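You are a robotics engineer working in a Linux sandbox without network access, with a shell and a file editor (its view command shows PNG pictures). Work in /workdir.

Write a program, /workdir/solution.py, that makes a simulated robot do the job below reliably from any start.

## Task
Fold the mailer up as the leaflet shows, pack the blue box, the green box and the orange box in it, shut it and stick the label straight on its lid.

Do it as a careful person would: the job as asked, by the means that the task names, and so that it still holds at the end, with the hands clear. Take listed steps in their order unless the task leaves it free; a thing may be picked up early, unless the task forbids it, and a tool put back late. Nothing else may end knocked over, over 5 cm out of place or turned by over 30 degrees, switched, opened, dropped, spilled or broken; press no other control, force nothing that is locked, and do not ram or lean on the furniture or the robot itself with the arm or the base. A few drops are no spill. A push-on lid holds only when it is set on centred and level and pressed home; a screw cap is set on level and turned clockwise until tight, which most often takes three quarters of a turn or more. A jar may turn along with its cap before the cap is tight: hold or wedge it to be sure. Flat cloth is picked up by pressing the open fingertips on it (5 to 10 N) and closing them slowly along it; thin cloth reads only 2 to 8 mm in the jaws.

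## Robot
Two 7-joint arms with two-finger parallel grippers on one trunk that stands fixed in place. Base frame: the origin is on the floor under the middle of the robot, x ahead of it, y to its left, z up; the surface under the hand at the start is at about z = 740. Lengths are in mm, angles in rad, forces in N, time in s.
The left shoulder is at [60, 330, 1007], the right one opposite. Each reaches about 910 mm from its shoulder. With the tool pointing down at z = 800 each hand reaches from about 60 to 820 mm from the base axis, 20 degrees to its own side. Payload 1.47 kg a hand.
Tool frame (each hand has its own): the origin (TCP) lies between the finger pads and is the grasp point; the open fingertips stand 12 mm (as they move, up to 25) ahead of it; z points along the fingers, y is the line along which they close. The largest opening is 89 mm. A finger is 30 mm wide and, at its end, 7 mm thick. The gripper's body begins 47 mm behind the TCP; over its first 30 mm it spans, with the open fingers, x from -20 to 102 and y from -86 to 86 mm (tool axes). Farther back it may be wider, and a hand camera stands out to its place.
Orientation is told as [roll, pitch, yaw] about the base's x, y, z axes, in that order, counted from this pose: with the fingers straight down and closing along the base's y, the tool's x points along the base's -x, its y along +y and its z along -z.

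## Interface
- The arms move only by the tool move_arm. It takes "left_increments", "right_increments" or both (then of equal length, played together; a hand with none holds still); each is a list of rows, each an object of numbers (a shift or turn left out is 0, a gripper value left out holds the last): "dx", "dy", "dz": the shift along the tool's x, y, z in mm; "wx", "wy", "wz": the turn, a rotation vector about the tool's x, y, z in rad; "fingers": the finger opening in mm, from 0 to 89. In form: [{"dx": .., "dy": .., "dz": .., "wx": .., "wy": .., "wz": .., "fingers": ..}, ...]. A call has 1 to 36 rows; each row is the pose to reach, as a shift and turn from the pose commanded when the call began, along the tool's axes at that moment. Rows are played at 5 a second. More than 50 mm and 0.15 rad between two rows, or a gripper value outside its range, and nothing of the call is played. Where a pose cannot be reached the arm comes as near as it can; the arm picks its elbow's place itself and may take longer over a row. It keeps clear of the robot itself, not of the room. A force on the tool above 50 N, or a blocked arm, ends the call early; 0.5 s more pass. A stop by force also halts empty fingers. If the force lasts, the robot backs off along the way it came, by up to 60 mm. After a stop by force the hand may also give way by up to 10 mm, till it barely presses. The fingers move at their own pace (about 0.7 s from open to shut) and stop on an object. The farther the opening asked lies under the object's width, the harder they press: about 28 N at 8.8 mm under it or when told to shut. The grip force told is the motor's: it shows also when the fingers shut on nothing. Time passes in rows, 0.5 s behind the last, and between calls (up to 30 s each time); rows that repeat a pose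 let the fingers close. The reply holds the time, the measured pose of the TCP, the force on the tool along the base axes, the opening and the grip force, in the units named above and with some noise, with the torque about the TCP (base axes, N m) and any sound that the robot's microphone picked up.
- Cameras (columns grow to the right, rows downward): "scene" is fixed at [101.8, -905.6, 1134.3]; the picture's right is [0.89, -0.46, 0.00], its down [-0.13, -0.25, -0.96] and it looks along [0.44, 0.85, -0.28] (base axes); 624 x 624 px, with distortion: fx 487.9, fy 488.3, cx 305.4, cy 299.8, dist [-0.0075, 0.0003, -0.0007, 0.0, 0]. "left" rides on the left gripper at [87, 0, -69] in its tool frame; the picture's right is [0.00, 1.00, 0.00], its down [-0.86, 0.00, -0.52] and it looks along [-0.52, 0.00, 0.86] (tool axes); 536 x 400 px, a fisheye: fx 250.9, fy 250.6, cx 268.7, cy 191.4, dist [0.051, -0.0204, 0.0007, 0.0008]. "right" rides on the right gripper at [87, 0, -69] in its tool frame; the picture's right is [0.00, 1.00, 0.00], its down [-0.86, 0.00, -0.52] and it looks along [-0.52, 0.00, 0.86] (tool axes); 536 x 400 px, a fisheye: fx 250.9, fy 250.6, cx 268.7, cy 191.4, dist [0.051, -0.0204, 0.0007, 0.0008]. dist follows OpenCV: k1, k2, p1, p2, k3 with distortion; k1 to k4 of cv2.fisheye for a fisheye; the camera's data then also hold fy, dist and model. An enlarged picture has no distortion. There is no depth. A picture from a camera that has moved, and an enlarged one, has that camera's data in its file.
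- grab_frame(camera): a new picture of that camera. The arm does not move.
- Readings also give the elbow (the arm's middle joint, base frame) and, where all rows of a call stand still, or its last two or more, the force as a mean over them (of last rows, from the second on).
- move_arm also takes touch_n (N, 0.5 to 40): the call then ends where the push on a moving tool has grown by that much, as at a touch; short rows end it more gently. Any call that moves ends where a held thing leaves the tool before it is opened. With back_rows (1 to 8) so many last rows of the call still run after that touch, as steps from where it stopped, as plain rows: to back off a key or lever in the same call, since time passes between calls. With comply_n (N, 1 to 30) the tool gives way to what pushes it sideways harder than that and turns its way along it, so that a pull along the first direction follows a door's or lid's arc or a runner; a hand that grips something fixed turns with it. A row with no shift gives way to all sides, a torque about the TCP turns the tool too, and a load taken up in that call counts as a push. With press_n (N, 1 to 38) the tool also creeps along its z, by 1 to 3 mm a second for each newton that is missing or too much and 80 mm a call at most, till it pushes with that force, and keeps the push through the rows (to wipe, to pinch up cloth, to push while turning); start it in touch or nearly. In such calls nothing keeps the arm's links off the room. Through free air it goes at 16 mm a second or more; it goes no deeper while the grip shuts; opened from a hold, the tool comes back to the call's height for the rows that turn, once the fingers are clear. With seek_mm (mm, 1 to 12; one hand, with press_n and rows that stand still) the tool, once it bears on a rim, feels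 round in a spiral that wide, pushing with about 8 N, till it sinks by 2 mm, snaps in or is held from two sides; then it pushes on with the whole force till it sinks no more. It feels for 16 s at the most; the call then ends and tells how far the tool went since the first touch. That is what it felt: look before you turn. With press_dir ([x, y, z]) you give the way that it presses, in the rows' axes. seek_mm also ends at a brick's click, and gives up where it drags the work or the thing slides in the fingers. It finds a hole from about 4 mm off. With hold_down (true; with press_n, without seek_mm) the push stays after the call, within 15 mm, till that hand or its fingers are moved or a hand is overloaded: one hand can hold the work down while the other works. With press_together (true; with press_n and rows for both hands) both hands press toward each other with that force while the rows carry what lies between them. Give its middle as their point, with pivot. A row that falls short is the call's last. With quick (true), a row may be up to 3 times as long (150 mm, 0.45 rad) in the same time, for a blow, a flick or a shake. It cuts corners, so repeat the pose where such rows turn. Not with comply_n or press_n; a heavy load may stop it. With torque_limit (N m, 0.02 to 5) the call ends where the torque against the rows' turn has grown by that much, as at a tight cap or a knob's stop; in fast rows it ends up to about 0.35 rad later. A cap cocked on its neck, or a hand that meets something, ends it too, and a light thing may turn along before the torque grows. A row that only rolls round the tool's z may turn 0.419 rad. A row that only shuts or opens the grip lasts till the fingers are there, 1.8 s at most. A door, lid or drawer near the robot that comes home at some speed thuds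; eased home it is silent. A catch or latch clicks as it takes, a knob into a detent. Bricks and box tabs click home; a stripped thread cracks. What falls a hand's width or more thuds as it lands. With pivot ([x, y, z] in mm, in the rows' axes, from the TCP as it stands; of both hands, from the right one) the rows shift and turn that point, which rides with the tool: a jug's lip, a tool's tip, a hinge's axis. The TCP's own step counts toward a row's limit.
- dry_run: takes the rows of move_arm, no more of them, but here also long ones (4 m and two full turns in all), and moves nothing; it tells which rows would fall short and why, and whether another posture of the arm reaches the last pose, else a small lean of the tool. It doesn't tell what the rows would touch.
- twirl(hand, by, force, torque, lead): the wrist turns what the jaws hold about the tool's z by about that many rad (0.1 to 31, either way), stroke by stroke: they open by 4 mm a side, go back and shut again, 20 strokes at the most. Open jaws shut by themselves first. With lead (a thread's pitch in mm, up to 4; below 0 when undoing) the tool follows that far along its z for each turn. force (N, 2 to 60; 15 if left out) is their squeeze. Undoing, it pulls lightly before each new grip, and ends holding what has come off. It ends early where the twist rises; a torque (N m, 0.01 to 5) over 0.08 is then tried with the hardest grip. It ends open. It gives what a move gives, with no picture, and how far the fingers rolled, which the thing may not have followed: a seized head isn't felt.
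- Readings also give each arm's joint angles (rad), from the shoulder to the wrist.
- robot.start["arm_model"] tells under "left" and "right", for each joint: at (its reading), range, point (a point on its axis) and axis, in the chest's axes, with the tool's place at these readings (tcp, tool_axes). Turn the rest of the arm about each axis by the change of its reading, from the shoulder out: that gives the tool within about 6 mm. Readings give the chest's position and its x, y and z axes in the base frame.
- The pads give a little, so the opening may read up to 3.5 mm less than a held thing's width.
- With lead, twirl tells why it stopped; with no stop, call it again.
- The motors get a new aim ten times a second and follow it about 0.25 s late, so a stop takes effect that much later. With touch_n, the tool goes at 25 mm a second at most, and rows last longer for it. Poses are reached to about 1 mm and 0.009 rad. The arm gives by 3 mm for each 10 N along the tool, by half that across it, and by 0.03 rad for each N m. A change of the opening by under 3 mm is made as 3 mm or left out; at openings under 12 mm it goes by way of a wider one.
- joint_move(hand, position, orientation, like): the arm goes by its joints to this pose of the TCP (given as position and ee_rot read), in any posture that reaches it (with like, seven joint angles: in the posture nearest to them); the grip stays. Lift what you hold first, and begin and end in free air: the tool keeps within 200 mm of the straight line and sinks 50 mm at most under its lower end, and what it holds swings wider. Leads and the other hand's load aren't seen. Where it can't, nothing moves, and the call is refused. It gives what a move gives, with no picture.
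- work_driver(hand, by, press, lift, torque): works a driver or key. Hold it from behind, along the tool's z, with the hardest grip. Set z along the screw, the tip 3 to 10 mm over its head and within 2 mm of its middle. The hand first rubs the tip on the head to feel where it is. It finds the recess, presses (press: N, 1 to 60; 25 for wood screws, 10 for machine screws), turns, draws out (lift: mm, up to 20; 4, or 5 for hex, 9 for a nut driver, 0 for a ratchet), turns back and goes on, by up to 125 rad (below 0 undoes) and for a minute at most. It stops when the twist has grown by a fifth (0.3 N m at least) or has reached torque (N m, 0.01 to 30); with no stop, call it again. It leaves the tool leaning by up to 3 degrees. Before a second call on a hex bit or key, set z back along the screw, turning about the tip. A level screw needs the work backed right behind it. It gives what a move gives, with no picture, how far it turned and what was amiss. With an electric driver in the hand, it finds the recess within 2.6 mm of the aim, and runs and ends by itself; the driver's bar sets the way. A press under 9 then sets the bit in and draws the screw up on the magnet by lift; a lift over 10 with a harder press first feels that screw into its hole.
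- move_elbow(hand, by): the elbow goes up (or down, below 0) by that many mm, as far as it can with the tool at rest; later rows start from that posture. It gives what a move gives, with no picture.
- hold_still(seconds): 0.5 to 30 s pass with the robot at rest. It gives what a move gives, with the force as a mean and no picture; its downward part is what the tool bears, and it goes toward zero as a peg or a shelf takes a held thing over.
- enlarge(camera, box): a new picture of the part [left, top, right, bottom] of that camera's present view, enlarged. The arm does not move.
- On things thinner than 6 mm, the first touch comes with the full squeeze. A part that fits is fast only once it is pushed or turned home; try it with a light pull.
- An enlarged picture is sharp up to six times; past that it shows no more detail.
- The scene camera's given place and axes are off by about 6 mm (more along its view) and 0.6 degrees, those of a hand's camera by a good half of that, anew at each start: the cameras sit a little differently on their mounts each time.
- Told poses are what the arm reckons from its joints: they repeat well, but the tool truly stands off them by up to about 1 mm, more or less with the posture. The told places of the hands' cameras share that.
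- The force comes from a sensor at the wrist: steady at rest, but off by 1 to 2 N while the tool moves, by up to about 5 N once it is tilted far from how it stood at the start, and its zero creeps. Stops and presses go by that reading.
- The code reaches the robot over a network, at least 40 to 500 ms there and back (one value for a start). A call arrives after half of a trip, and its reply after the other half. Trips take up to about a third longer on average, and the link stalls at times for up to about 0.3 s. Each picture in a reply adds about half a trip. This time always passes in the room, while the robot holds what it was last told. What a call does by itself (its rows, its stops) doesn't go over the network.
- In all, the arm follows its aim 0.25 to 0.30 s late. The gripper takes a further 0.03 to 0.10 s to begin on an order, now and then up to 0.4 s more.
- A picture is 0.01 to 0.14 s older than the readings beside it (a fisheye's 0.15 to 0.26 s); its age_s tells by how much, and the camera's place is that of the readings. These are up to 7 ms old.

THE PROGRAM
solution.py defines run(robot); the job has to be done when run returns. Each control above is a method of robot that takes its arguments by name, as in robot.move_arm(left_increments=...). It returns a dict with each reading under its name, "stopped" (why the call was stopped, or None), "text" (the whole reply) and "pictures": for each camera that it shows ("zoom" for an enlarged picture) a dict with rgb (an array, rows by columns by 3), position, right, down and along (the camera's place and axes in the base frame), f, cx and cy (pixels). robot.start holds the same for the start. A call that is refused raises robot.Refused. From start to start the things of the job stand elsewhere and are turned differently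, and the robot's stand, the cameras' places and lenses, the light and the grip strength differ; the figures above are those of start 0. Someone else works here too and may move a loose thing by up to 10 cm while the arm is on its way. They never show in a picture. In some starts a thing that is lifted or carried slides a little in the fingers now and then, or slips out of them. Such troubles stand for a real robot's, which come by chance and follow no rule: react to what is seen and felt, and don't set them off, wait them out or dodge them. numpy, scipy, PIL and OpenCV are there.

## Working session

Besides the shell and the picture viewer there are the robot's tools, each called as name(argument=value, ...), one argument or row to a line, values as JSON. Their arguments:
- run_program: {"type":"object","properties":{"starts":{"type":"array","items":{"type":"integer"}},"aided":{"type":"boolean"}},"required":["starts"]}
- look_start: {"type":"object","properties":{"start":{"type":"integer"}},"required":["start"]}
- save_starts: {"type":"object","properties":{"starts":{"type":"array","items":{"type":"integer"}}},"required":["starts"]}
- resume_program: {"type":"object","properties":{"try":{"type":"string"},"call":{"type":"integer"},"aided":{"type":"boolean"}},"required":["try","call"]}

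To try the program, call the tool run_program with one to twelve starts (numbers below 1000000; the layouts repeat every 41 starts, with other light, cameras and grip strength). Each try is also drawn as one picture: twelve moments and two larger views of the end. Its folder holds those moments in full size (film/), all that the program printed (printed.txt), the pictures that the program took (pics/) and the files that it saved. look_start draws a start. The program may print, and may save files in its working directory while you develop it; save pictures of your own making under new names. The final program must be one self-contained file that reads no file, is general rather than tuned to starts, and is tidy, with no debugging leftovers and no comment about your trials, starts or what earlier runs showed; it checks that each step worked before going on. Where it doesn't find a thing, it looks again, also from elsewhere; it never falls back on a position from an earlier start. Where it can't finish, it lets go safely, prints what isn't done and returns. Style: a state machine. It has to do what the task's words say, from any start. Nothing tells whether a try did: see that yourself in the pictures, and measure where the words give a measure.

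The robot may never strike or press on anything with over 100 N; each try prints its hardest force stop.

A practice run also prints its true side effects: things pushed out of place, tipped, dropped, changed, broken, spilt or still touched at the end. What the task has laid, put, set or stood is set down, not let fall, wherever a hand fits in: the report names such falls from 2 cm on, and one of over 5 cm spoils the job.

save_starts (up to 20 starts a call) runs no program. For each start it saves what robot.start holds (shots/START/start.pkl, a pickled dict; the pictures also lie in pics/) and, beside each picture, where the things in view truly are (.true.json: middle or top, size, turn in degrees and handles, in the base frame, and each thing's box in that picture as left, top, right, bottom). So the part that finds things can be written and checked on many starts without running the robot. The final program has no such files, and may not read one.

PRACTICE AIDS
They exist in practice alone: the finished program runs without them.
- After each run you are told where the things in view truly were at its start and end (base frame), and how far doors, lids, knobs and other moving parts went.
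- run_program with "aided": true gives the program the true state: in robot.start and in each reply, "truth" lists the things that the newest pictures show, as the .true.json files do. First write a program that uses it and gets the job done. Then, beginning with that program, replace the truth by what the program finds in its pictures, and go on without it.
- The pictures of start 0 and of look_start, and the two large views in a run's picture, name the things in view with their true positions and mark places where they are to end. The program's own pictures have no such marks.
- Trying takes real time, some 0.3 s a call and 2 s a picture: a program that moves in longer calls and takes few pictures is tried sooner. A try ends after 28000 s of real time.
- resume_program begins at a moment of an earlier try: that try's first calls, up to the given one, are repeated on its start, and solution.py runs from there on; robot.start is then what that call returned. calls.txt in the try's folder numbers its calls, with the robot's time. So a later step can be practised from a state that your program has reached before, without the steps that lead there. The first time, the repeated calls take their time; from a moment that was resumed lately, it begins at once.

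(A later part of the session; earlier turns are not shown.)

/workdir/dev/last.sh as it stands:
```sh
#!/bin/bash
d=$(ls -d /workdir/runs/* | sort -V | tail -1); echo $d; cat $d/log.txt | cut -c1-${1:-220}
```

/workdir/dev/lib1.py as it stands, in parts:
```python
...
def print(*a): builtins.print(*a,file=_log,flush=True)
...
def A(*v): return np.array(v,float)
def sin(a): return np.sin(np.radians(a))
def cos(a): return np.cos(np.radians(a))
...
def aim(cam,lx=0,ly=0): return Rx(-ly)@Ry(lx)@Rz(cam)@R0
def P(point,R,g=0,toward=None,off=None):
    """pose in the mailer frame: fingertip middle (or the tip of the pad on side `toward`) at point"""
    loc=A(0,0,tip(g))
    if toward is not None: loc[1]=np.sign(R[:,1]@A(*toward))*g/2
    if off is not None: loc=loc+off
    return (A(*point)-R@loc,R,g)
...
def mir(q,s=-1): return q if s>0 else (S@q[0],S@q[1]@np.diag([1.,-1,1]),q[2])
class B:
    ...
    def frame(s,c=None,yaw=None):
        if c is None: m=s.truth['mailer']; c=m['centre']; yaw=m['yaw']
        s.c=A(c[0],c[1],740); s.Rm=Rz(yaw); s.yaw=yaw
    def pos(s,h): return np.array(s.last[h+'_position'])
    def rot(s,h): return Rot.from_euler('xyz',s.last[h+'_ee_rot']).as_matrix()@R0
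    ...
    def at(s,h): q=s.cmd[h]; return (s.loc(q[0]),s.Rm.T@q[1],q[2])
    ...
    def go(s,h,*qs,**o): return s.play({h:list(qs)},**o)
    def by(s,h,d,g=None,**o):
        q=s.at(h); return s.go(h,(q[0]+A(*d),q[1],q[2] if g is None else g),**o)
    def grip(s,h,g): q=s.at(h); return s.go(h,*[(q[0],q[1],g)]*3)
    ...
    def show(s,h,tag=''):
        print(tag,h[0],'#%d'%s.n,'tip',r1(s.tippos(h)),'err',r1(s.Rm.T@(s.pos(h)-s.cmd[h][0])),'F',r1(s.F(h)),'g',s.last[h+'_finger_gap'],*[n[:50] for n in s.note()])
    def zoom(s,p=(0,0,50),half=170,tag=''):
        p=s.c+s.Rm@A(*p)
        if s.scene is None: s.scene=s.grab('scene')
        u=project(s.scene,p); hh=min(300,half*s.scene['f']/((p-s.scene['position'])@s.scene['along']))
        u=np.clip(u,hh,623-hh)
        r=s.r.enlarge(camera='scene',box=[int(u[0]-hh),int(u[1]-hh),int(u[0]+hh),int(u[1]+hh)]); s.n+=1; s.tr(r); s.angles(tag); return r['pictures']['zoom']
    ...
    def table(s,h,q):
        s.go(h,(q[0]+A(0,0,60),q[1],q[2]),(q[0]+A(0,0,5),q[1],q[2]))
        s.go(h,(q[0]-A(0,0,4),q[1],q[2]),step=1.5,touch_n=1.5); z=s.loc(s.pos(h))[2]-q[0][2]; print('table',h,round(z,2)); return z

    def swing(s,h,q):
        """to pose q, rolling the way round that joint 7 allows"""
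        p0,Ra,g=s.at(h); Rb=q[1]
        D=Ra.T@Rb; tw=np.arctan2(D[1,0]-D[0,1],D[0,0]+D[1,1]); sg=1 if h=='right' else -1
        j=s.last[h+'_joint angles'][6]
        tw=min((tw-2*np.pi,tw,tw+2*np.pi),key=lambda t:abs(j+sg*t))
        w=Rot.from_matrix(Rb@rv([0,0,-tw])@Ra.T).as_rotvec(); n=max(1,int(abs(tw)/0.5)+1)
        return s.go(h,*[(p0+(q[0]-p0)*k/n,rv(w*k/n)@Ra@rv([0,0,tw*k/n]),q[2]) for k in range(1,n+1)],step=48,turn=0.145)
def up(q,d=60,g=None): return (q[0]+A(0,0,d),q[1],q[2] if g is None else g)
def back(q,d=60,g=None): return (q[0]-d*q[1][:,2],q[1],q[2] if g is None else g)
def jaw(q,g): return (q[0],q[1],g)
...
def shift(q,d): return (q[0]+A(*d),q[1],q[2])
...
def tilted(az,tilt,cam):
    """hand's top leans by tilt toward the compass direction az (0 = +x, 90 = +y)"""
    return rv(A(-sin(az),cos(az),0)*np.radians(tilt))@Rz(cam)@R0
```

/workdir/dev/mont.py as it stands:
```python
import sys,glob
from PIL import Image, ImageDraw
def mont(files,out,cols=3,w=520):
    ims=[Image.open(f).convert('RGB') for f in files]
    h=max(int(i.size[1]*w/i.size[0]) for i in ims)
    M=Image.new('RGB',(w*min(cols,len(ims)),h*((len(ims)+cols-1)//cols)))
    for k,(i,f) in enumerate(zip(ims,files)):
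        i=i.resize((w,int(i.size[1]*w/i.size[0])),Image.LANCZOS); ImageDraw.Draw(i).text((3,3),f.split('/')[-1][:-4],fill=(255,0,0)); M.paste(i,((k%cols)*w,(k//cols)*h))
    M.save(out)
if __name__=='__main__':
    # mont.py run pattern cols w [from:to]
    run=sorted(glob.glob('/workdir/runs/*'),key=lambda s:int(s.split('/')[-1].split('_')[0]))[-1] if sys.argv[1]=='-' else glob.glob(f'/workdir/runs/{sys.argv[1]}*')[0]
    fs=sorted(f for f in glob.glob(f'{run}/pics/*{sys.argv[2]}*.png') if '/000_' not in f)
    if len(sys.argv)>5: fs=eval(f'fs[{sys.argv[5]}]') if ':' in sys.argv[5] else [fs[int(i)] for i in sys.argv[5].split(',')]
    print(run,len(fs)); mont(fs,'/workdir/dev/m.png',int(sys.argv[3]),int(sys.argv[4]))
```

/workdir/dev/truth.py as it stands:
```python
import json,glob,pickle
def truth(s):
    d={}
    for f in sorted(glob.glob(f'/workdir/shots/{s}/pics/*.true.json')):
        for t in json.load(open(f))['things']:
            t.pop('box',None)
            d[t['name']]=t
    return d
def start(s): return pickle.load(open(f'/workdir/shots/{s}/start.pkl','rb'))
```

View /workdir/start0/pics/000_scene.png

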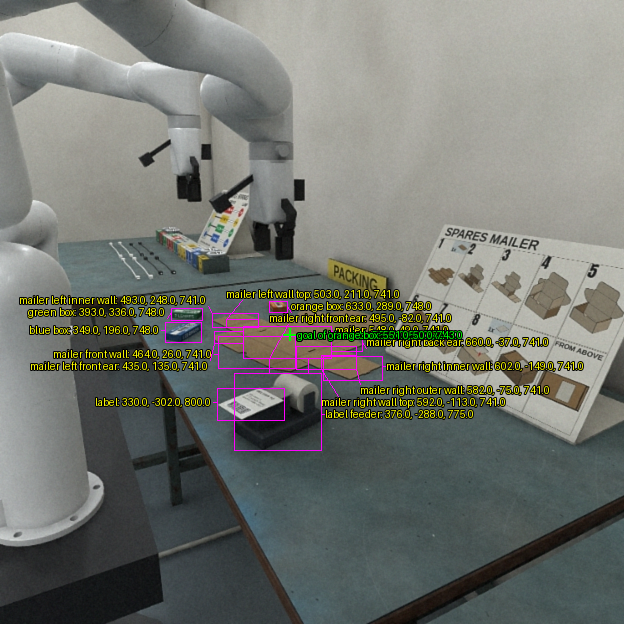

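View /workdir/runs/023_start12/film.png

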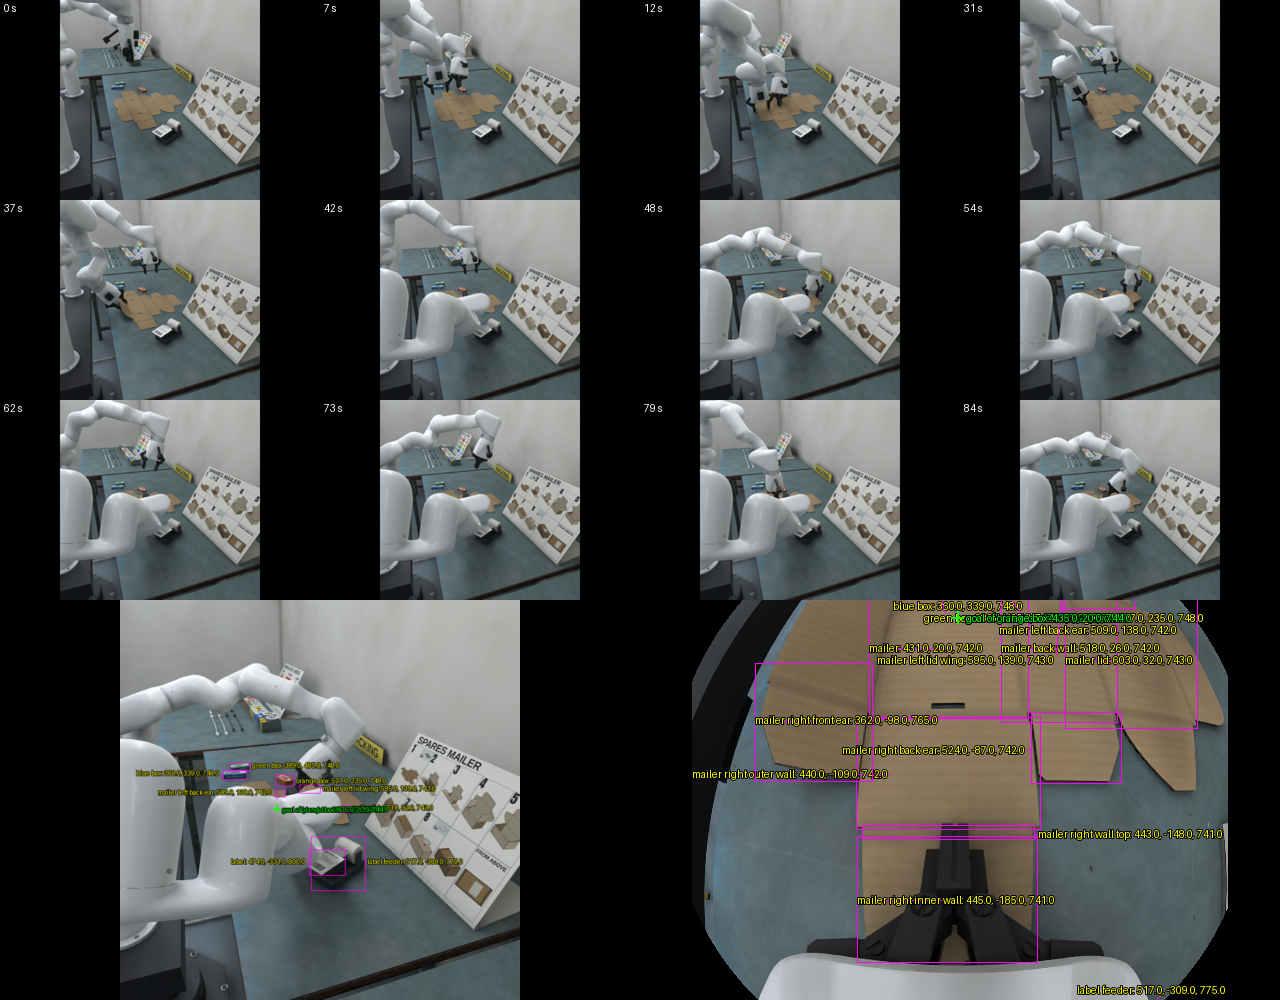

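```bash
cd /workdir; ls dev/*.png runs/003_start0/pics runs/004_start2/pics | head -80; python3 -c "
import sys; sys.path.insert(0,'dev')
from truth import *
import numpy as np
for s in range(40):
    t=truth(s); m=t.get('mailer'); f=t.get('label feeder'); l=t.get('label')
    st=start(s)
    print(s, m['centre'][:2], m['yaw'], 'feeder',f and (f['centre'][:2],f['yaw']), [ (t[n]['centre'][:2]) for n in ('blue box','green box','orange box') if n in t], np.round(st['pictures']['scene']['position']).tolist())
"
```

```text
dev/m.png
dev/m_r0.png
dev/m_r1.png
dev/m_s0.png
dev/m_s1.png
dev/o.png

runs/003_start0/pics:
000_left.json
000_left.png
000_right.json
000_right.png
000_scene.json
000_scene.png
001_zoom.json
001_zoom.png
002_zoom.json
002_zoom.png
003_zoom.json
003_zoom.png
004_zoom.json
004_zoom.png
005_zoom.json
005_zoom.png
006_zoom.json
006_zoom.png
007_zoom.json
007_zoom.png
009_right.json
009_right.png
010_zoom.json
010_zoom.png

runs/004_start2/pics:
000_left.json
000_left.png
000_right.json
000_right.png
000_scene.json
000_scene.png
005_zoom.json
005_zoom.png
007_zoom.json
007_zoom.png
010_zoom.json
010_zoom.png
011_zoom.json
011_zoom.png
015_zoom.json
015_zoom.png
017_zoom.json
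017_zoom.png
020_zoom.json
020_zoom.png
021_zoom.json
021_zoom.png
0 [548.0, 49.0] -75.0 feeder ([376.0, -288.0], -73.0) [[349.0, 196.0], [393.0, 336.0], [633.0, 289.0]] [102.0, -906.0, 1134.0]
1 [494.0, -115.0] -33.0 feeder None [[450.0, 351.0], [568.0, 275.0], [408.0, 198.0]] [-1.0, 1121.0, 1328.0]
2 [397.0, 21.0] -94.0 feeder None [[382.0, 446.0], [332.0, 324.0], [476.0, 324.0]] [241.0, 963.0, 1141.0]
3 [378.0, -86.0] -112.0 feeder None [[590.0, 234.0], [375.0, 220.0], [395.0, 314.0]] [-22.0, -932.0, 1290.0]
4 [456.0, 66.0] -86.0 feeder None [[428.0, 402.0], [547.0, 429.0], [612.0, 286.0]] [217.0, 1263.0, 1268.0]
5 [449.0, -124.0] 123.0 feeder None [[398.0, 158.0], [636.0, 221.0], [622.0, 297.0]] [-43.0, -887.0, 1159.0]
6 [423.0, -71.0] -83.0 feeder None [[543.0, 157.0], [502.0, 334.0], [321.0, 227.0]] [255.0, -1036.0, 1221.0]
7 [430.0, 51.0] 165.0 feeder None [[561.0, 340.0], [400.0, 296.0], [299.0, 283.0]] [-6.0, -1320.0, 1320.0]
8 [334.0, -147.0] -108.0 feeder None [[331.0, 158.0], [454.0, 163.0], [554.0, 38.0]] [-113.0, -1009.0, 1201.0]
9 [439.0, -26.0] -113.0 feeder None [[356.0, 183.0], [515.0, 335.0], [618.0, 203.0]] [-80.0, -1013.0, 1190.0]
10 [642.0, 75.0] 108.0 feeder ([478.0, -330.0], -122.0) [[419.0, 326.0], [641.0, 370.0], [459.0, 226.0]] [267.0, -997.0, 1198.0]
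11 [508.0, -95.0] 7.0 feeder None [[458.0, 331.0], [637.0, 228.0], [336.0, 358.0]] [195.0, -1084.0, 1140.0]
12 [434.0, 20.0] -87.0 feeder None [[360.0, 339.0], [389.0, 405.0], [527.0, 235.0]] [240.0, -940.0, 1288.0]
13 [358.0, -124.0] -96.0 feeder ([507.0, -371.0], -117.0) [[284.0, 173.0], [402.0, 187.0], [609.0, 102.0]] [50.0, 681.0, 1222.0]
14 [506.0, -58.0] 160.0 feeder None [[309.0, 165.0], [341.0, 265.0], [438.0, 203.0]] [79.0, -1367.0, 1417.0]
15 [403.0, 83.0] -106.0 feeder None [[614.0, 416.0], [593.0, 234.0], [419.0, 413.0]] [204.0, 942.0, 1050.0]
16 [443.0, 128.0] 156.0 feeder None [[439.0, 393.0], [344.0, 458.0], [583.0, 417.0]] [288.0, -880.0, 1296.0]
17 [553.0, -28.0] -140.0 feeder None [[373.0, 210.0], [367.0, -65.0], [550.0, 198.0]] [54.0, -997.0, 1301.0]
18 [584.0, 103.0] -35.0 feeder None [[330.0, 299.0], [336.0, 450.0], [502.0, 333.0]] [84.0, -835.0, 1255.0]
19 [478.0, -91.0] 159.0 feeder None [[581.0, 259.0], [564.0, 88.0], [467.0, 227.0]] [374.0, -1136.0, 1056.0]
20 [485.0, 66.0] -113.0 feeder None [[685.0, 205.0], [508.0, 374.0], [739.0, 397.0]] [160.0, -812.0, 1271.0]
21 [416.0, -112.0] -47.0 feeder None [[472.0, 352.0], [419.0, 200.0], [285.0, 176.0]] [311.0, -1084.0, 1211.0]
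22 [447.0, -53.0] -114.0 feeder None [[395.0, 209.0], [512.0, 352.0], [539.0, 251.0]] [124.0, -924.0, 1126.0]
23 [557.0, -158.0] -31.0 feeder ([694.0, -377.0], -65.0) [[725.0, 228.0], [526.0, 176.0], [595.0, 283.0]] [80.0, -1298.0, 1171.0]
24 [512.0, -38.0] -94.0 feeder None [[344.0, 173.0], [465.0, 342.0], [356.0, 269.0]] [31.0, -1738.0, 1538.0]
25 [640.0, 14.0] 53.0 feeder None [[463.0, 423.0], [487.0, 328.0], [634.0, 360.0]] [-154.0, 1166.0, 1102.0]
26 [509.0, -77.0] 93.0 feeder ([428.0, -359.0], -92.0) [[558.0, 295.0], [640.0, 157.0], [402.0, 125.0]] [31.0, 738.0, 1196.0]
27 [518.0, 43.0] -96.0 feeder None [[406.0, 435.0], [290.0, 376.0], [289.0, 239.0]] [-486.0, 1397.0, 1345.0]
28 [549.0, -107.0] -45.0 feeder None [[388.0, 170.0], [683.0, 242.0], [589.0, 251.0]] [190.0, -1446.0, 1280.0]
29 [604.0, 1.0] 175.0 feeder ([413.0, -308.0], -93.0) [[455.0, 197.0], [567.0, 251.0], [391.0, 299.0]] [64.0, 731.0, 1228.0]
30 [457.0, 5.0] -180.0 feeder None [[492.0, 349.0], [324.0, 176.0], [508.0, 227.0]] [-5.0, -890.0, 1254.0]
31 [507.0, -55.0] 170.0 feeder None [[304.0, 164.0], [509.0, 313.0], [531.0, 134.0]] [13.0, -1071.0, 1087.0]
32 [549.0, -23.0] -63.0 feeder ([460.0, -362.0], -93.0) [[645.0, 281.0], [344.0, 53.0], [360.0, 294.0]] [154.0, 1172.0, 1264.0]
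33 [470.0, -177.0] -47.0 feeder ([412.0, -421.0], -115.0) [[578.0, 205.0], [410.0, 358.0], [468.0, 179.0]] [82.0, 824.0, 1115.0]
34 [345.0, -142.0] -101.0 feeder None [[398.0, 222.0], [508.0, 75.0], [627.0, 263.0]] [-115.0, -1017.0, 1067.0]
35 [450.0, -102.0] -95.0 feeder None [[602.0, 192.0], [546.0, 394.0], [361.0, 298.0]] [12.0, -961.0, 1322.0]
36 [585.0, -248.0] 45.0 feeder ([566.0, -460.0], -108.0) [[689.0, 151.0], [580.0, 241.0], [485.0, 51.0]] [-18.0, 1332.0, 1566.0]
37 [450.0, 59.0] -104.0 feeder ([615.0, -169.0], -94.0) [[406.0, 349.0], [530.0, 344.0], [718.0, 190.0]] [79.0, -1104.0, 1397.0]
38 [464.0, -34.0] -50.0 feeder None [[453.0, 292.0], [579.0, 244.0], [314.0, 209.0]] [414.0, -1070.0, 1089.0]
39 [379.0, -92.0] -65.0 feeder ([575.0, -317.0], -76.0) [[345.0, 207.0], [519.0, 248.0], [696.0, 100.0]] [245.0, -1081.0, 1124.0]
```

```bash
cd /workdir
cat > dev/s2.py <<'E'
def press(b,h,q,n,pull=(0,0,0)):
    b.go(h,up(q,5)); q=b.at(h)
    b.go(h,*[q]*3,*[shift(q,A(*pull)*k/3) for k in (1,2,3,3)],press_n=n,press_dir=(0,0,-1),hold_down=True); b.show(h,'hold')
def unpress(b,h,d=60):
    q=b.at(h); b.go(h,up(q,18),step=9); b.cmd[h]=(b.pos(h),b.rot(h),q[2]); b.k[h]=0; b.by(h,(0,0,d))
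HAND={1:'right',-1:'left'}
class Flap:
    def __init__(s,o,az,L,cam,G=70): s.o=A(*o,0); s.az=az; s.u=A(cos(az),sin(az),0); s.L=L; s.cam=cam; s.G=G; s.z=0
    def d(s,th): return s.u*cos(th)+A(0,0,sin(th))
    def n(s,th): return s.u*sin(th)-A(0,0,cos(th))
    def pad(s,th,tilt,pre,g=None,off=0): return P(s.o+s.d(th)*(s.L-pre)+A(0,0,s.z)+s.n(th)*off,tilted(s.az,tilt,s.cam),s.G if g is None else g,s.u)
    def held(s,th,depth,g=0): return jaw(P(s.o+s.d(th)*(s.L-depth)+A(0,0,1.5),tilted(s.az,90-th,s.cam),0),g)
def lift(b,h,f,pre,top=68,tilt=26,slide=20):
    f.z=0; b.swing(h,up(f.pad(0,3.5,-6),90))
    f.z=b.table(h,f.pad(0,3.5,-6))-0.5
    b.go(h,f.pad(0,3.5,-6)); b.go(h,f.pad(0,3.5,pre),step=3); b.show(h,'pre')
    T=lambda th:np.interp(th,(0,top),(3.5,tilt)); Q=lambda th:np.interp(th,(0,24,60),(pre,pre,min(pre,6)))
    b.go(h,*[f.pad(th,T(th),Q(th)) for th in (*range(3,25,3),*range(30,top,6),top)],f.pad(top,tilt,Q(top)+slide),step=4); b.show(h,'slid')
    return Q(top)+slide
def over(b,h,f,pre,to,tilt=26,frm=68):
    b.go(h,*[f.pad(th,tilt,pre,off=2.5) for th in np.linspace(frm+8,to,8)],f.pad(to,tilt,pre,off=2.5)); b.show(h,'over')
def take(b,h,f,th,depth=25):
    q=f.held(th,depth); n=-f.n(th)
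    b.go(h,*[jaw(shift(q,n*max(0,g/2-1.5)),g) for g in (60,50,40,30,20,10,0,0,0)]); b.show(h,'grip')
def ears(b,s,to=(130,130)):
    w,o=HAND[s],HAND[-s]
    q=mir(P((-20,0,12),aim(90,-25,0),0),s); b.swing(o,up(q,90)); press(b,o,q,26,(4*s,0,0))
    for y,t in zip((-81,81),to):
        f=Flap((90*s,y),90-90*s,47.5,90)
        p=lift(b,w,f,6,slide=10); over(b,w,f,p,t); b.zoom((60*s,y,20),120)
        b.go(w,f.pad(100,26,p,off=3),f.pad(60,26,p,off=6),up(f.pad(60,26,p,off=6),70)); b.zoom((60*s,y,20),120)
    unpress(b,o)
def front(b,s=1):
    w,o=HAND[s],HAND[-s]
    f=Flap((32*s,-51.5),-90,71,90-90*s)
    b.swing(w,up(f.pad(0,3.5,-6),120))
    q=mir(P((10,15,12),aim(180,-25,20),0),s); b.swing(o,up(q,120)); press(b,o,q,26,(0,-9,0))
    lift(b,w,f,10); take(b,w,f,68)
    unpress(b,o); b.go(o,mir(P((-150,150,150),aim(180,-10),70),s))
    b.go(w,*[f.held(t,25) for t in (*range(72,93,4),92)]); b.show(w,'92'); b.zoom((0,0,40),170)
    b.go(w,*[f.held(t,25) for t in range(90,49,-5)]); b.grip(w,40); b.go(w,back(b.at(w),50)); b.zoom((0,0,40),170)
def backwall(b):
    f=Flap((-30,222.1),90,64,180)
    b.swing('left',up(f.pad(0,3.5,-6),140))
    q=P((35,150,12),aim(0,25,-20),0); b.swing('right',up(q,140)); press(b,'right',q,26,(0,8,0))
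    lift(b,'left',f,10,top=84,tilt=6); take(b,'left',f,84); b.zoom((0,170,40),170)
    unpress(b,'right',110); q=P((25,5,12),aim(0,5,-30),0); b.go('right',up(q,100)); press(b,'right',q,20)
    def path(ph):
        f.o=A(-30,51.5+170.6*cos(ph),170.6*sin(ph)); return f.held(90,25)
    for a,e in ((0,30),(30,60),(60,92)):
        b.go('left',*[path(p) for p in np.linspace(a,e,9)]); b.show('left',e); b.zoom((0,60,90),210)
    b.go('left',*[path(p) for p in np.linspace(90,55,9)]); b.show('left',55); b.grip('left',40); b.by('left',(0,0,50)); b.zoom((0,60,90),210)
    unpress(b,'right',110)
E
cat > dev/e7.py <<'E'
def run(robot):
    b=B(robot); b.frame(); ears(b,1,(120,140)); ears(b,-1,(130,130)); front(b); backwall(b)
E
cat dev/lib1.py dev/s2.py dev/e7.py > solution.py
```

```text
(no output)
```

run_program(
  starts=[12],
  aided=true,
)

```text
start 12: the program ran to its end; ended at 182 s after 99 calls; force stops 1, the hardest at 50 N; side effects: none; picture: runs/024_start12/film.png
truly, at the start (base frame, mm): mailer middle [434.0, 20.0, 741.0], turned -87.0 degrees; blue box middle [360.0, 339.0, 748.0], turned -10.0 degrees; mailer inside top [438.0, 20.0, 743.0], turned -87.0 degrees; green box middle [389.0, 405.0, 748.0], turned 3.0 degrees; orange box middle [527.0, 235.0, 748.0], turned -66.0 degrees; label middle [474.0, -331.0, 800.0], turned -63.0 degrees; mailer left inner wall middle [422.0, 225.0, 741.0], turned to -0.0 degrees (shut 90.0, open 0.0); mailer left wall top middle [424.0, 187.0, 741.0], turned to -0.0 degrees (shut 90.0, open 0.0); mailer left outer wall middle [427.0, 149.0, 741.0], turned to -0.0 degrees (shut 90.0, open 0.0); mailer left back ear middle [513.0, 137.0, 741.0], turned to 0.0 degrees (shut 90.0, open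 0.0); mailer left front ear middle [342.0, 128.0, 741.0], turned to -0.0 degrees (shut 90.0, open 0.0); mailer left lid wing middle [599.0, 137.0, 741.0], turned to 0.0 degrees (shut 90.0, open 0.0); mailer right front ear middle [354.0, -98.0, 741.0], turned to -0.0 degrees (shut 90.0, open 0.0); mailer right outer wall middle [441.0, -109.0, 741.0], turned to -0.0 degrees (shut 90.0, open 0.0); mailer back wall middle [521.0, 25.0, 741.0], turned to -0.0 degrees (shut 90.0, open 0.0); mailer front wall middle [347.0, 15.0, 741.0], turned to 0.0 degrees (shut 90.0, open 0.0)
truly, at the end (base frame, mm): mailer middle [435.0, 13.0, 741.0], turned -86.0 degrees; blue box middle [360.0, 339.0, 748.0], turned -10.0 degrees; mailer inside top [439.0, 13.0, 743.0], turned -86.0 degrees; green box middle [389.0, 405.0, 748.0], turned 3.0 degrees; orange box middle [527.0, 235.0, 748.0], turned -66.0 degrees; label middle [474.0, -331.0, 800.0], turned -63.0 degrees; mailer front wall middle [359.0, 7.0, 767.0], turned to 45.7 degrees (shut 90.0, open 0.0); mailer tuck flap middle [637.0, 26.0, 873.0], turned to 25.3 degrees (shut 90.0, open 0.0); mailer right front ear middle [381.0, -92.0, 780.0], turned to 60.7 degrees (shut 90.0, open 0.0); mailer right back ear middle [507.0, -79.0, 779.0], turned to 73.2 degrees (shut 90.0, open 0.0); mailer back wall middle [515.0, 18.0, 763.0], turned to 36.7 degrees (shut 90.0, open 0.0); mailer lid middle [583.0, 23.0, 814.0], turned to 0.6 degrees (shut 90.0, open 0.0); mailer right outer wall middle [444.0, -116.0, 742.0], turned to 0.0 degrees (shut 90.0, open 0.0); mailer left front ear middle [352.0, 120.0, 766.0], turned to 0.2 degrees (shut 90.0, open 0.0); mailer right lid wing middle [590.0, -85.0, 814.0], turned to 0.5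 degrees (shut 90.0, open 0.0); mailer left lid wing middle [575.0, 131.0, 814.0], turned to 0.2 degrees (shut 90.0, open 0.0)
truly, parts that move: mailer left inner wall turns from 90 (shut) to 0 (open) degrees: -0 at the start, -0 to -0 on the way, -0 at the end; mailer left wall top turns from 90 (shut) to 0 (open) degrees: -0 at the start, -0 to -0 on the way, -0 at the end; mailer left outer wall turns from 90 (shut) to 0 (open) degrees: -0 at the start, -0 to 0.1 on the way, 0.1 at the end; mailer left back ear turns from 90 (shut) to 0 (open) degrees: 0 at the start, 0 to 0.1 on the way, 0.1 at the end; mailer left front ear turns from 90 (shut) to 0 (open) degrees: -0 at the start, -0 to 0.2 on the way, 0.2 at the end; mailer left lid wing turns from 90 (shut) to 0 (open) degrees: 0 at the start, 0 to 0.2 on the way, 0.2 at the end; mailer right front ear turns from 90 (shut) to 0 (open) degrees: -0 at the start, -0 to 118.5 on the way, 60.7 at the end; mailer right outer wall turns from 90 (shut) to 0 (open) degrees: -0 at the start, -0 to 0.1 on the way, 0 at the end
```

```bash
cd /workdir; dev/last.sh 170; python3 dev/mont.py - zoom 4 380
```

```text
/workdir/runs/024_start12
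hold l #3 tip [-18.8, 1.4, 3.0] err [0.0, 0.0, 0.0] F [-12.0, -5.8, 26.4] g 0.0
table right 0.42
pre r #8 tip [102.5, -80.1, 2.1] err [5.8, 1.0, -0.6] F [9.6, 0.7, 3.1] g 72.3
slid r #9 tip [71.4, -80.2, 44.4] err [1.1, 0.8, -0.2] F [1.4, 0.4, -0.5] g 70.4
over r #10 tip [46.0, -80.6, 43.8] err [1.0, 0.5, -0.1] F [1.4, 0.5, 0.2] g 70.4
   @  #11 rfe=118 ([434.0, 19.0, 741.0], -87.0, 0)
   @  #13 rfe=61 ([434.0, 19.0, 741.0], -87.0, 0)
table right -0.08
pre r #18 tip [103.3, 82.5, 1.6] err [6.5, 1.5, -0.5] F [8.2, -1.0, 4.2] g 72.0
slid r #19 tip [70.8, 81.8, 43.7] err [0.4, 0.9, -0.4] F [1.4, -0.2, -0.5] g 70.4
over r #20 tip [35.8, 81.6, 37.3] err [-0.2, 0.7, 0.4] F [0.9, 0.6, 0.5] g 70.1
   @  #21 rbe=141 ([434.0, 19.0, 741.0], -87.0, 0)
   @  #23 rbe=74 rfe=61 ([434.0, 19.0, 741.0], -87.0, 0)
OFF #24 left [-0.8, -2.6, -10.3] [-0.1, 0.1, 0.1] [2.583, -0.585, -2.143, 2.452, -0.429, 0.19, -2.36]
NOTE #27 right [1.9, 0.4, 62.3] [0.1, 0.2, -0.1] [-0.672, 0.557, 1.257, 2.335, -0.307, 0.438, -2.443] ['stopped in row 3 (right hand): the force on the tool passed its li
hold r #28 tip [15.6, 1.7, 39.4] err [0.0, 0.0, 0.0] F [0.1, -0.3, -0.2] g 0.0
table left -0.08
pre l #33 tip [-97.2, -80.2, 2.4] err [-0.5, 0.8, 0.6] F [-2.9, -1.3, 4.9] g 71.0
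slid l #34 tip [-69.3, -80.5, 43.8] err [0.5, 0.3, -0.1] F [-0.6, 0.4, 0.3] g 70.1
over l #35 tip [-40.4, -80.4, 40.9] err [-0.1, 0.4, 0.3] F [-0.8, -0.2, 0.1] g 70.1
   @  #36 rbe=73 rfe=61 ([436.0, 15.0, 742.0], -86.0, 0)
   @  #38 rbe=73 rfe=61 ([436.0, 15.0, 742.0], -86.0, 0)
table left 0.02
pre l #43 tip [-98.1, 80.9, 2.0] err [-1.5, -0.1, 0.2] F [-2.6, -0.4, 2.7] g 70.7
slid l #44 tip [-70.9, 80.7, 43.8] err [-0.2, -0.1, -0.1] F [-0.2, 0.0, 0.3] g 70.1
over l #45 tip [-40.8, 81.0, 40.3] err [-0.4, -0.0, -0.2] F [-0.6, -0.2, 0.2] g 70.1
   @  #46 rbe=73 rfe=61 ([435.0, 13.0, 742.0], -86.0, 0)
   @  #48 rbe=73 rfe=61 ([435.0, 13.0, 742.0], -86.0, 0)
OFF #49 right [-0.8, -0.3, -14.9] [0.0, -0.1, -0.0] [-0.532, 0.606, 1.096, 2.337, -0.38, 0.347, -2.412]
hold l #54 tip [10.5, 15.0, 8.5] err [0.0, 0.0, 0.0] F [-4.4, 3.9, 23.8] g 0.0
table right 1.32
pre r #59 tip [30.8, -83.6, 2.6] err [-1.2, -5.6, -1.0] F [0.0, -10.9, 3.0] g 72.3
slid r #60 tip [32.0, -37.4, 56.8] err [-0.0, -0.2, -1.3] F [0.9, -4.0, 0.1] g 71.0
grip r #61 tip [32.3, -66.9, 44.5] err [0.3, 1.7, 0.6] F [0.2, 1.0, -0.2] g 3.2
OFF #62 left [-8.7, 0.1, -13.7] [-0.0, 0.9, -0.3] [2.759, -0.7, -2.239, 2.122, 0.026, 0.637, -1.047]
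92 r #65 tip [32.0, -48.6, 47.7] err [0.0, 1.2, 0.5] F [0.8, -0.3, 3.3] g 2.9
   @  #66 fw=91 rbe=73 rfe=61 ([436.0, 12.0, 741.0], -87.0, 0)
   @  #70 fw=46 rfe=61 ([435.0, 11.0, 742.0], -87.0, 0)
NOTE #71 left [-6.3, 6.9, -0.6] [-0.5, -0.1, -0.1] [3.06, -1.309, -1.606, 0.826, -1.304, 1.756, -0.756] ['left hand out of reach, approached as far as the arm can: row 4 
hold r #74 tip [32.8, 157.7, 9.9] err [0.0, 0.0, 0.0] F [2.7, -12.0, 24.9] g 0.0
NOTE #75 left [-2.4, 2.8, 13.6] [-0.4, -0.1, 0.4] [3.061, -1.398, -1.546, 0.838, -1.41, 1.74, -0.738] ['left hand out of reach, approached as far as the arm can: row 2 (r
table left -0.08
pre l #79 tip [-32.9, 248.1, 4.5] err [-3.0, 6.6, 2.1] F [0.9, 14.6, 0.9] g 73.0
slid l #80 tip [-30.7, 191.8, 41.4] err [-0.8, 0.6, 0.6] F [-0.1, 1.8, 0.9] g 70.1
grip l #81 tip [-31.1, 225.2, 40.2] err [-1.1, -0.9, 0.1] F [-2.3, -1.6, 1.2] g 3.2
   @  #82 rbe=73 rfe=61 tf=83 ([434.0, 8.0, 742.0], -85.0, 0)
OFF #83 right [0.0, -1.8, -16.0] [-0.4, 0.5, -0.1] [-2.136, -0.663, 2.618, 1.932, 1.484, 0.483, -2.368]
hold r #87 tip [25.6, 5.8, 5.2] err [0.0, 0.0, 0.0] F [5.0, -6.5, 19.9] g 0.0
30 l #88 tip [-30.2, 199.0, 124.4] err [-0.2, -0.1, -1.2] F [1.2, -1.9, -2.8] g 3.2
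   @  #89 bw=24 fw=46 lid=10 rbe=73 rfe=61 tf=55 ([434.0, 12.0, 741.0], -86.0, 0)
60 l #90 tip [-30.3, 137.6, 187.0] err [-0.3, 0.8, -1.0] F [3.5, -0.1, -3.1] g 3.2
   @  #91 bw=55 fw=46 lid=8 rbe=73 rfe=61 tf=27 ([434.0, 12.0, 741.0], -86.0, 0)
92 l #92 tip [-29.8, 47.6, 210.9] err [0.1, 1.9, 0.2] F [5.6, 1.6, -3.4] g 3.2
   @  #93 bw=88 fw=46 lid=6 rbe=73 rfe=61 tf=-2 ([435.0, 12.0, 741.0], -86.0, 0)
55 l #94 tip [-31.7, 150.1, 180.0] err [-1.7, 0.9, -0.0] F [-1.7, -1.0, -0.8] g 3.2
   @  #97 bw=37 fw=46 rbe=73 rfe=61 tf=25 ([435.0, 13.0, 741.0], -86.0, 0)
OFF #98 right [-0.5, -0.2, -9.5] [0.1, 0.5, 0.3] [-1.494, -0.494, 2.436, 2.494, 0.585, -0.133, -1.18]
/workdir/runs/024_start12 15
```

View /workdir/dev/m.png

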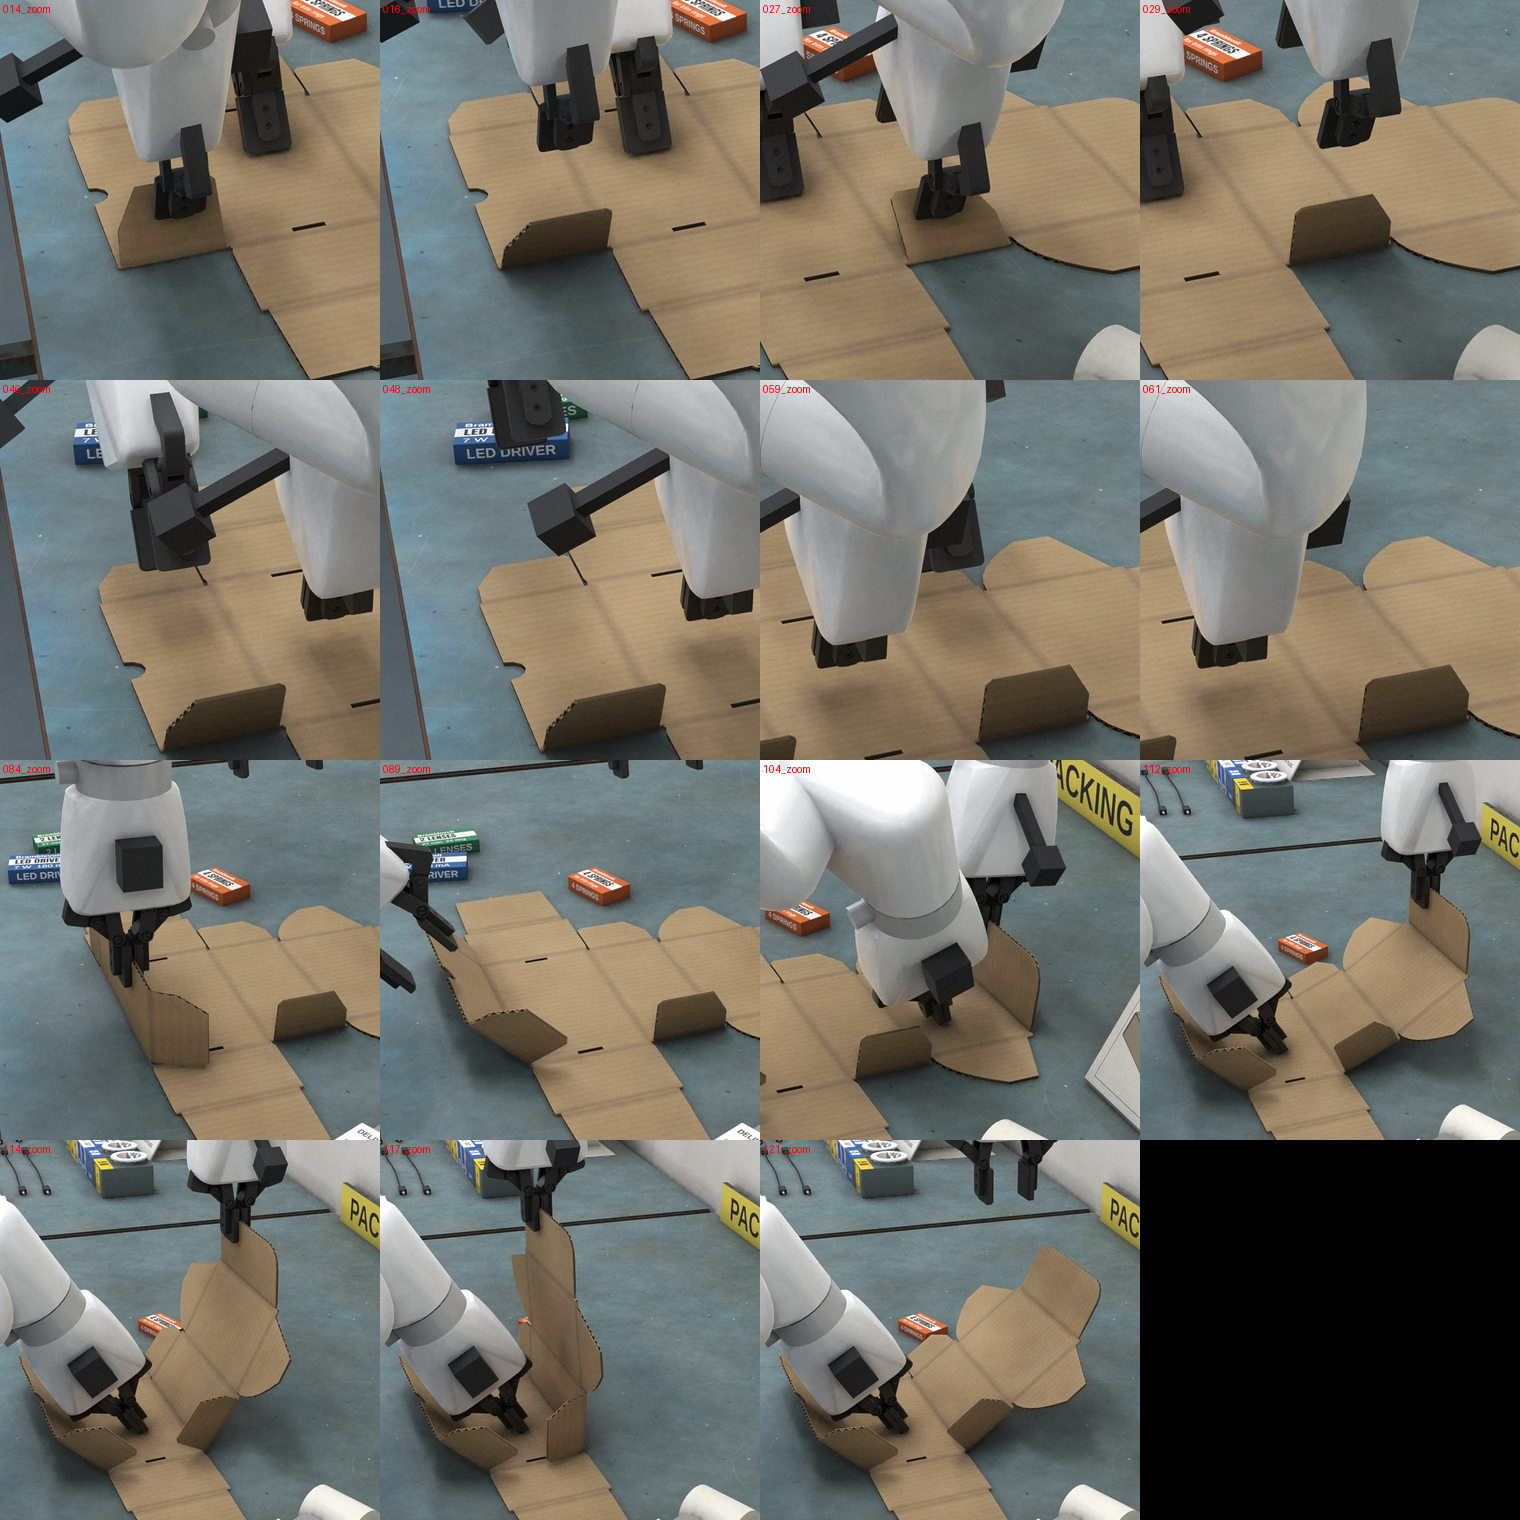

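```bash
cd /workdir; sed -n 22,30p runs/024_start12/calls.txt | cut -c1-330; grep 'NOTE #27' runs/024_start12/log.txt
```

```text
22 44.3 s move_arm
23 44.6 s enlarge
24 45.8 s move_arm
25 47.0 s move_arm
26 48.4 s move_arm
27 49.6 s move_arm
28 51.8 s move_arm
29 53.1 s move_arm
30 54.5 s move_arm
NOTE #27 right [1.9, 0.4, 62.3] [0.1, 0.2, -0.1] [-0.672, 0.557, 1.257, 2.335, -0.307, 0.438, -2.443] ['stopped in row 3 (right hand): the force on the tool passed its limit at 50 N (the readings are from after the stop); the commanded pose is now the measured one']
```

```bash
cd /workdir
python3 -c "
import sys; sys.path.insert(0,'dev')
from truth import *
import numpy as np
for s in (12,0):
  st=start(s); m=st['arm_model']
  for h in ('left','right'):
    print(h, {k:v for k,v in m[h].items() if k!='joints'})
    if s==12:
      for j in m[h].get('joints',[]): print(j)
  print(st['chest position'],st['chest axes'])
" | cut -c1-900
```

```text
left {'at': [0.60545, -0.2529, -0.42743, 2.26177, -0.11659, 1.11387, -2.90091], 'range': [[-3.05433, 3.05433], [-2.02458, 2.05949], [-3.05433, 3.05433], [-0.05236, 3.15905], [-3.05433, 3.05433], [-1.65806, 3.10669], [-3.05433, 3.05433]], 'point': [[60.0, 330.0, 0.0], [60.0, 330.0, 0.0], [-0.3, 371.7, 283.7], [50.2, 363.3, 295.6], [383.7, 290.4, 213.5], [383.7, 290.4, 213.5], [457.5, 272.3, 116.4]], 'axis': [[0.0, 0.0, -1.0], [0.5692, 0.8222, 0.0], [0.2057, -0.1424, -0.9682], [0.1879, 0.9767, -0.1037], [-0.8712, 0.2145, 0.4415], [0.2394, 0.9709, 0.0006], [0.0002, -0.0007, 1.0]], 'slides': [False, False, False, False, False, False, False], 'tcp': [457.4, 272.4, -33.4], 'tool_axes': [[-1.0, 0.0011, 0.0002], [0.0011, 1.0, 0.0007], [-0.0002, 0.0007, -1.0]]}
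right {'at': [0.64647, -0.20769, 0.02374, 1.94761, 0.00593, 1.40167, -2.4679], 'range': [[-3.05433, 3.05433], [-2.02458, 2.05949], [-3.05433, 3.05433], [-0.05236, 3.15905], [-3.05433, 3.05433], [-1.65806, 3.10669], [-3.05433, 3.05433]], 'point': [[60.0, -330.0, 0.0], [60.0, -330.0, 0.0], [11.8, -366.4, 286.7], [52.0, -334.5, 297.5], [326.9, -116.7, 316.2], [326.9, -116.7, 316.2], [386.4, -69.5, 219.2]], 'axis': [[0.0, 0.0, 1.0], [-0.6024, 0.7982, 0.0], [-0.1646, -0.1242, 0.9785], [-0.6208, 0.784, -0.0049], [0.7733, 0.6113, -0.1685], [-0.62, 0.7846, 0.001], [-0.0008, 0.0006, -1.0]], 'slides': [False, False, False, False, False, False, False], 'tcp': [386.3, -69.4, 69.4], 'tool_axes': [[-1.0, 0.0049, 0.0008], [0.0049, 1.0, 0.0006], [-0.0008, 0.0006, -1.0]]}
[0.1, 0.0, 1007.1] [[1.0, 0.0, 0.0], [0.0, 1.0, 0.0], [0.0, 0.0, 1.0]]
left {'at': [0.53233, -0.47613, -0.31678, 2.20784, -0.14573, 1.39103, -2.86583], 'range': [[-3.05433, 3.05433], [-2.02458, 2.05949], [-3.05433, 3.05433], [-0.05236, 3.15905], [-3.05433, 3.05433], [-1.65806, 3.10669], [-3.05433, 3.05433]], 'point': [[60.0, 330.0, 0.0], [60.0, 330.0, 0.0], [-55.7, 398.2, 260.4], [-9.2, 389.8, 283.3], [331.3, 305.3, 297.6], [331.3, 305.3, 297.6], [404.5, 284.7, 200.6]], 'axis': [[0.0, 0.0, -1.0], [0.5075, 0.8616, 0.0], [0.395, -0.2327, -0.8888], [0.2437, 0.9593, -0.1428], [-0.947, 0.2672, 0.1785], [0.2716, 0.9624, 0.0002], [-0.0004, -0.0001, 1.0]], 'slides': [False, False, False, False, False, False, False], 'tcp': [404.6, 284.7, 50.8], 'tool_axes': [[-1.0, -0.0008, -0.0004], [-0.0008, 1.0, 0.0001], [0.0004, 0.0001, -1.0]]}
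right {'at': [0.55868, -0.09791, -0.05096, 2.09213, -0.00628, 1.14773, -2.63161], 'range': [[-3.05433, 3.05433], [-2.02458, 2.05949], [-3.05433, 3.05433], [-0.05236, 3.15905], [-3.05433, 3.05433], [-1.65806, 3.10669], [-3.05433, 3.05433]], 'point': [[60.0, -330.0, 0.0], [60.0, -330.0, 0.0], [35.7, -345.2, 291.6], [81.4, -319.8, 296.7], [381.8, -152.1, 226.6], [381.8, -152.1, 226.6], [448.2, -115.0, 129.6]], 'axis': [[0.0, 0.0, 1.0], [-0.5301, 0.848, 0.0], [-0.0829, -0.0518, 0.9952], [-0.4865, 0.8737, 0.005], [0.7955, 0.4453, -0.4109], [-0.4887, 0.8725, -0.0007], [0.0, -0.0008, -1.0]], 'slides': [False, False, False, False, False, False, False], 'tcp': [448.2, -115.2, -20.2], 'tool_axes': [[-1.0, -0.0006, 0.0], [-0.0006, 1.0, -0.0008], [0.0, -0.0008, -1.0]]}
[0.0, -0.2, 1007.2] [[1.0, -0.0002, 0.0], [0.0002, 1.0, 0.0], [0.0, 0.0, 1.0]]
```

```bash
cd /workdir; cat > dev/kin.py <<'E'
import numpy as np
from scipy.spatial.transform import Rotation as Rot
def _r(a,t):
    c,s=np.cos(t),np.sin(t); x,y,z=a
    K=np.array([[0,-z,y],[z,0,-x],[-y,x,0]]); return np.eye(3)+s*K+(1-c)*K@K
JAX=np.array([(0,0,1),(0,1,0),(0,0,1),(0,-1,0),(0,0,-1),(0,1,0),(0,0,-1)],float)
JPT=np.array([(0,0,0),(0,0,0),(0,0,293),(52.5,0,293),(130,0,-49.5),(130,0,-49.5),(206,0,-146.5)],float)
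TCP0=np.array([206,0,-296.5]); TOOL0=np.diag([1.,-1,-1])
JLO=np.array([-3.05,-2.02,-3.05,-0.05,-3.05,-1.65,-3.05]); JHI=np.array([3.05,2.05,3.05,3.15,3.05,3.1,3.05])
SH=np.array([60,-330,1007.]); MY=np.diag([1.,-1,1])
def fk(q):
    R=np.eye(3); t=SH.copy(); ax=[]; pt=[]
    for a,p,v in zip(JAX,JPT,q):
        ax.append(R@a); pt.append(R@p+t); Q=_r(a,v); t=t+R@(p-Q@p); R=R@Q
    return R@TCP0+t,R@TOOL0,np.array(ax),np.array(pt)
def ik(h,p,R,q,like=None,n=60):
    if h=='left': p,R=MY@p,MY@R@MY
    q=np.array(q,float)
    for i in range(n):
        a,B,ax,pt=fk(q); e=np.r_[(p-a)/300,Rot.from_matrix(R@B.T).as_rotvec()]
        J=np.vstack([np.cross(ax,a-pt).T/300,ax.T]); Ji=J.T@np.linalg.inv(J@J.T+1e-3*np.eye(6)); d=Ji@e
        if like is not None and i<n-8: d+=0.3*(np.eye(7)-Ji@J)@((like-q)*np.array([1,1,1,0,0,0,0]))
        elif abs(e).max()<1e-4: break
        q=np.clip(q+d*min(1,0.4/abs(d).max()),JLO,JHI)
    return q,np.linalg.norm(e[:3])*300+np.linalg.norm(e[3:])*300
if __name__=='__main__':
    np.set_printoptions(precision=3,suppress=True)
    for q in ([0.64647,-0.20769,0.02374,1.94761,0.00593,1.40167,-2.4679],[0.53233,-0.47613,-0.31678,2.20784,-0.14573,1.39103,-2.86583],[-0.672,0.557,1.257,2.335,-0.307,0.438,-2.443]):
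        p,R,ax,pt=fk(q); print(p,R.ravel(),pt[3],pt[4],ax[3],ax[5])
E
python3 dev/kin.py
```

```text
[ 417.171  -42.818 1430.006] [-0.835 -0.131  0.535  0.133  0.895  0.427 -0.535  0.427 -0.729] [  52.018 -334.462 1304.526] [ 241.676 -182.714 1558.129] [ 0.621 -0.784  0.005] [-0.623  0.782  0.   ]
[ 345.315 -383.913 1622.941] [-0.334 -0.029  0.942  0.303  0.943  0.136 -0.893  0.331 -0.307] [  -9.208 -389.747 1290.277] [  88.777 -414.901 1626.549] [ 0.244 -0.959 -0.143] [-0.119  0.99   0.075]
[ 732.615 -316.832 1554.065] [-0.241 -0.245  0.939  0.785  0.519  0.337 -0.57   0.819  0.067] [ 223.068 -395.913 1247.145] [ 498.627 -379.774 1464.214] [ 0.44  -0.744 -0.503] [-0.343  0.903  0.26 ]
```

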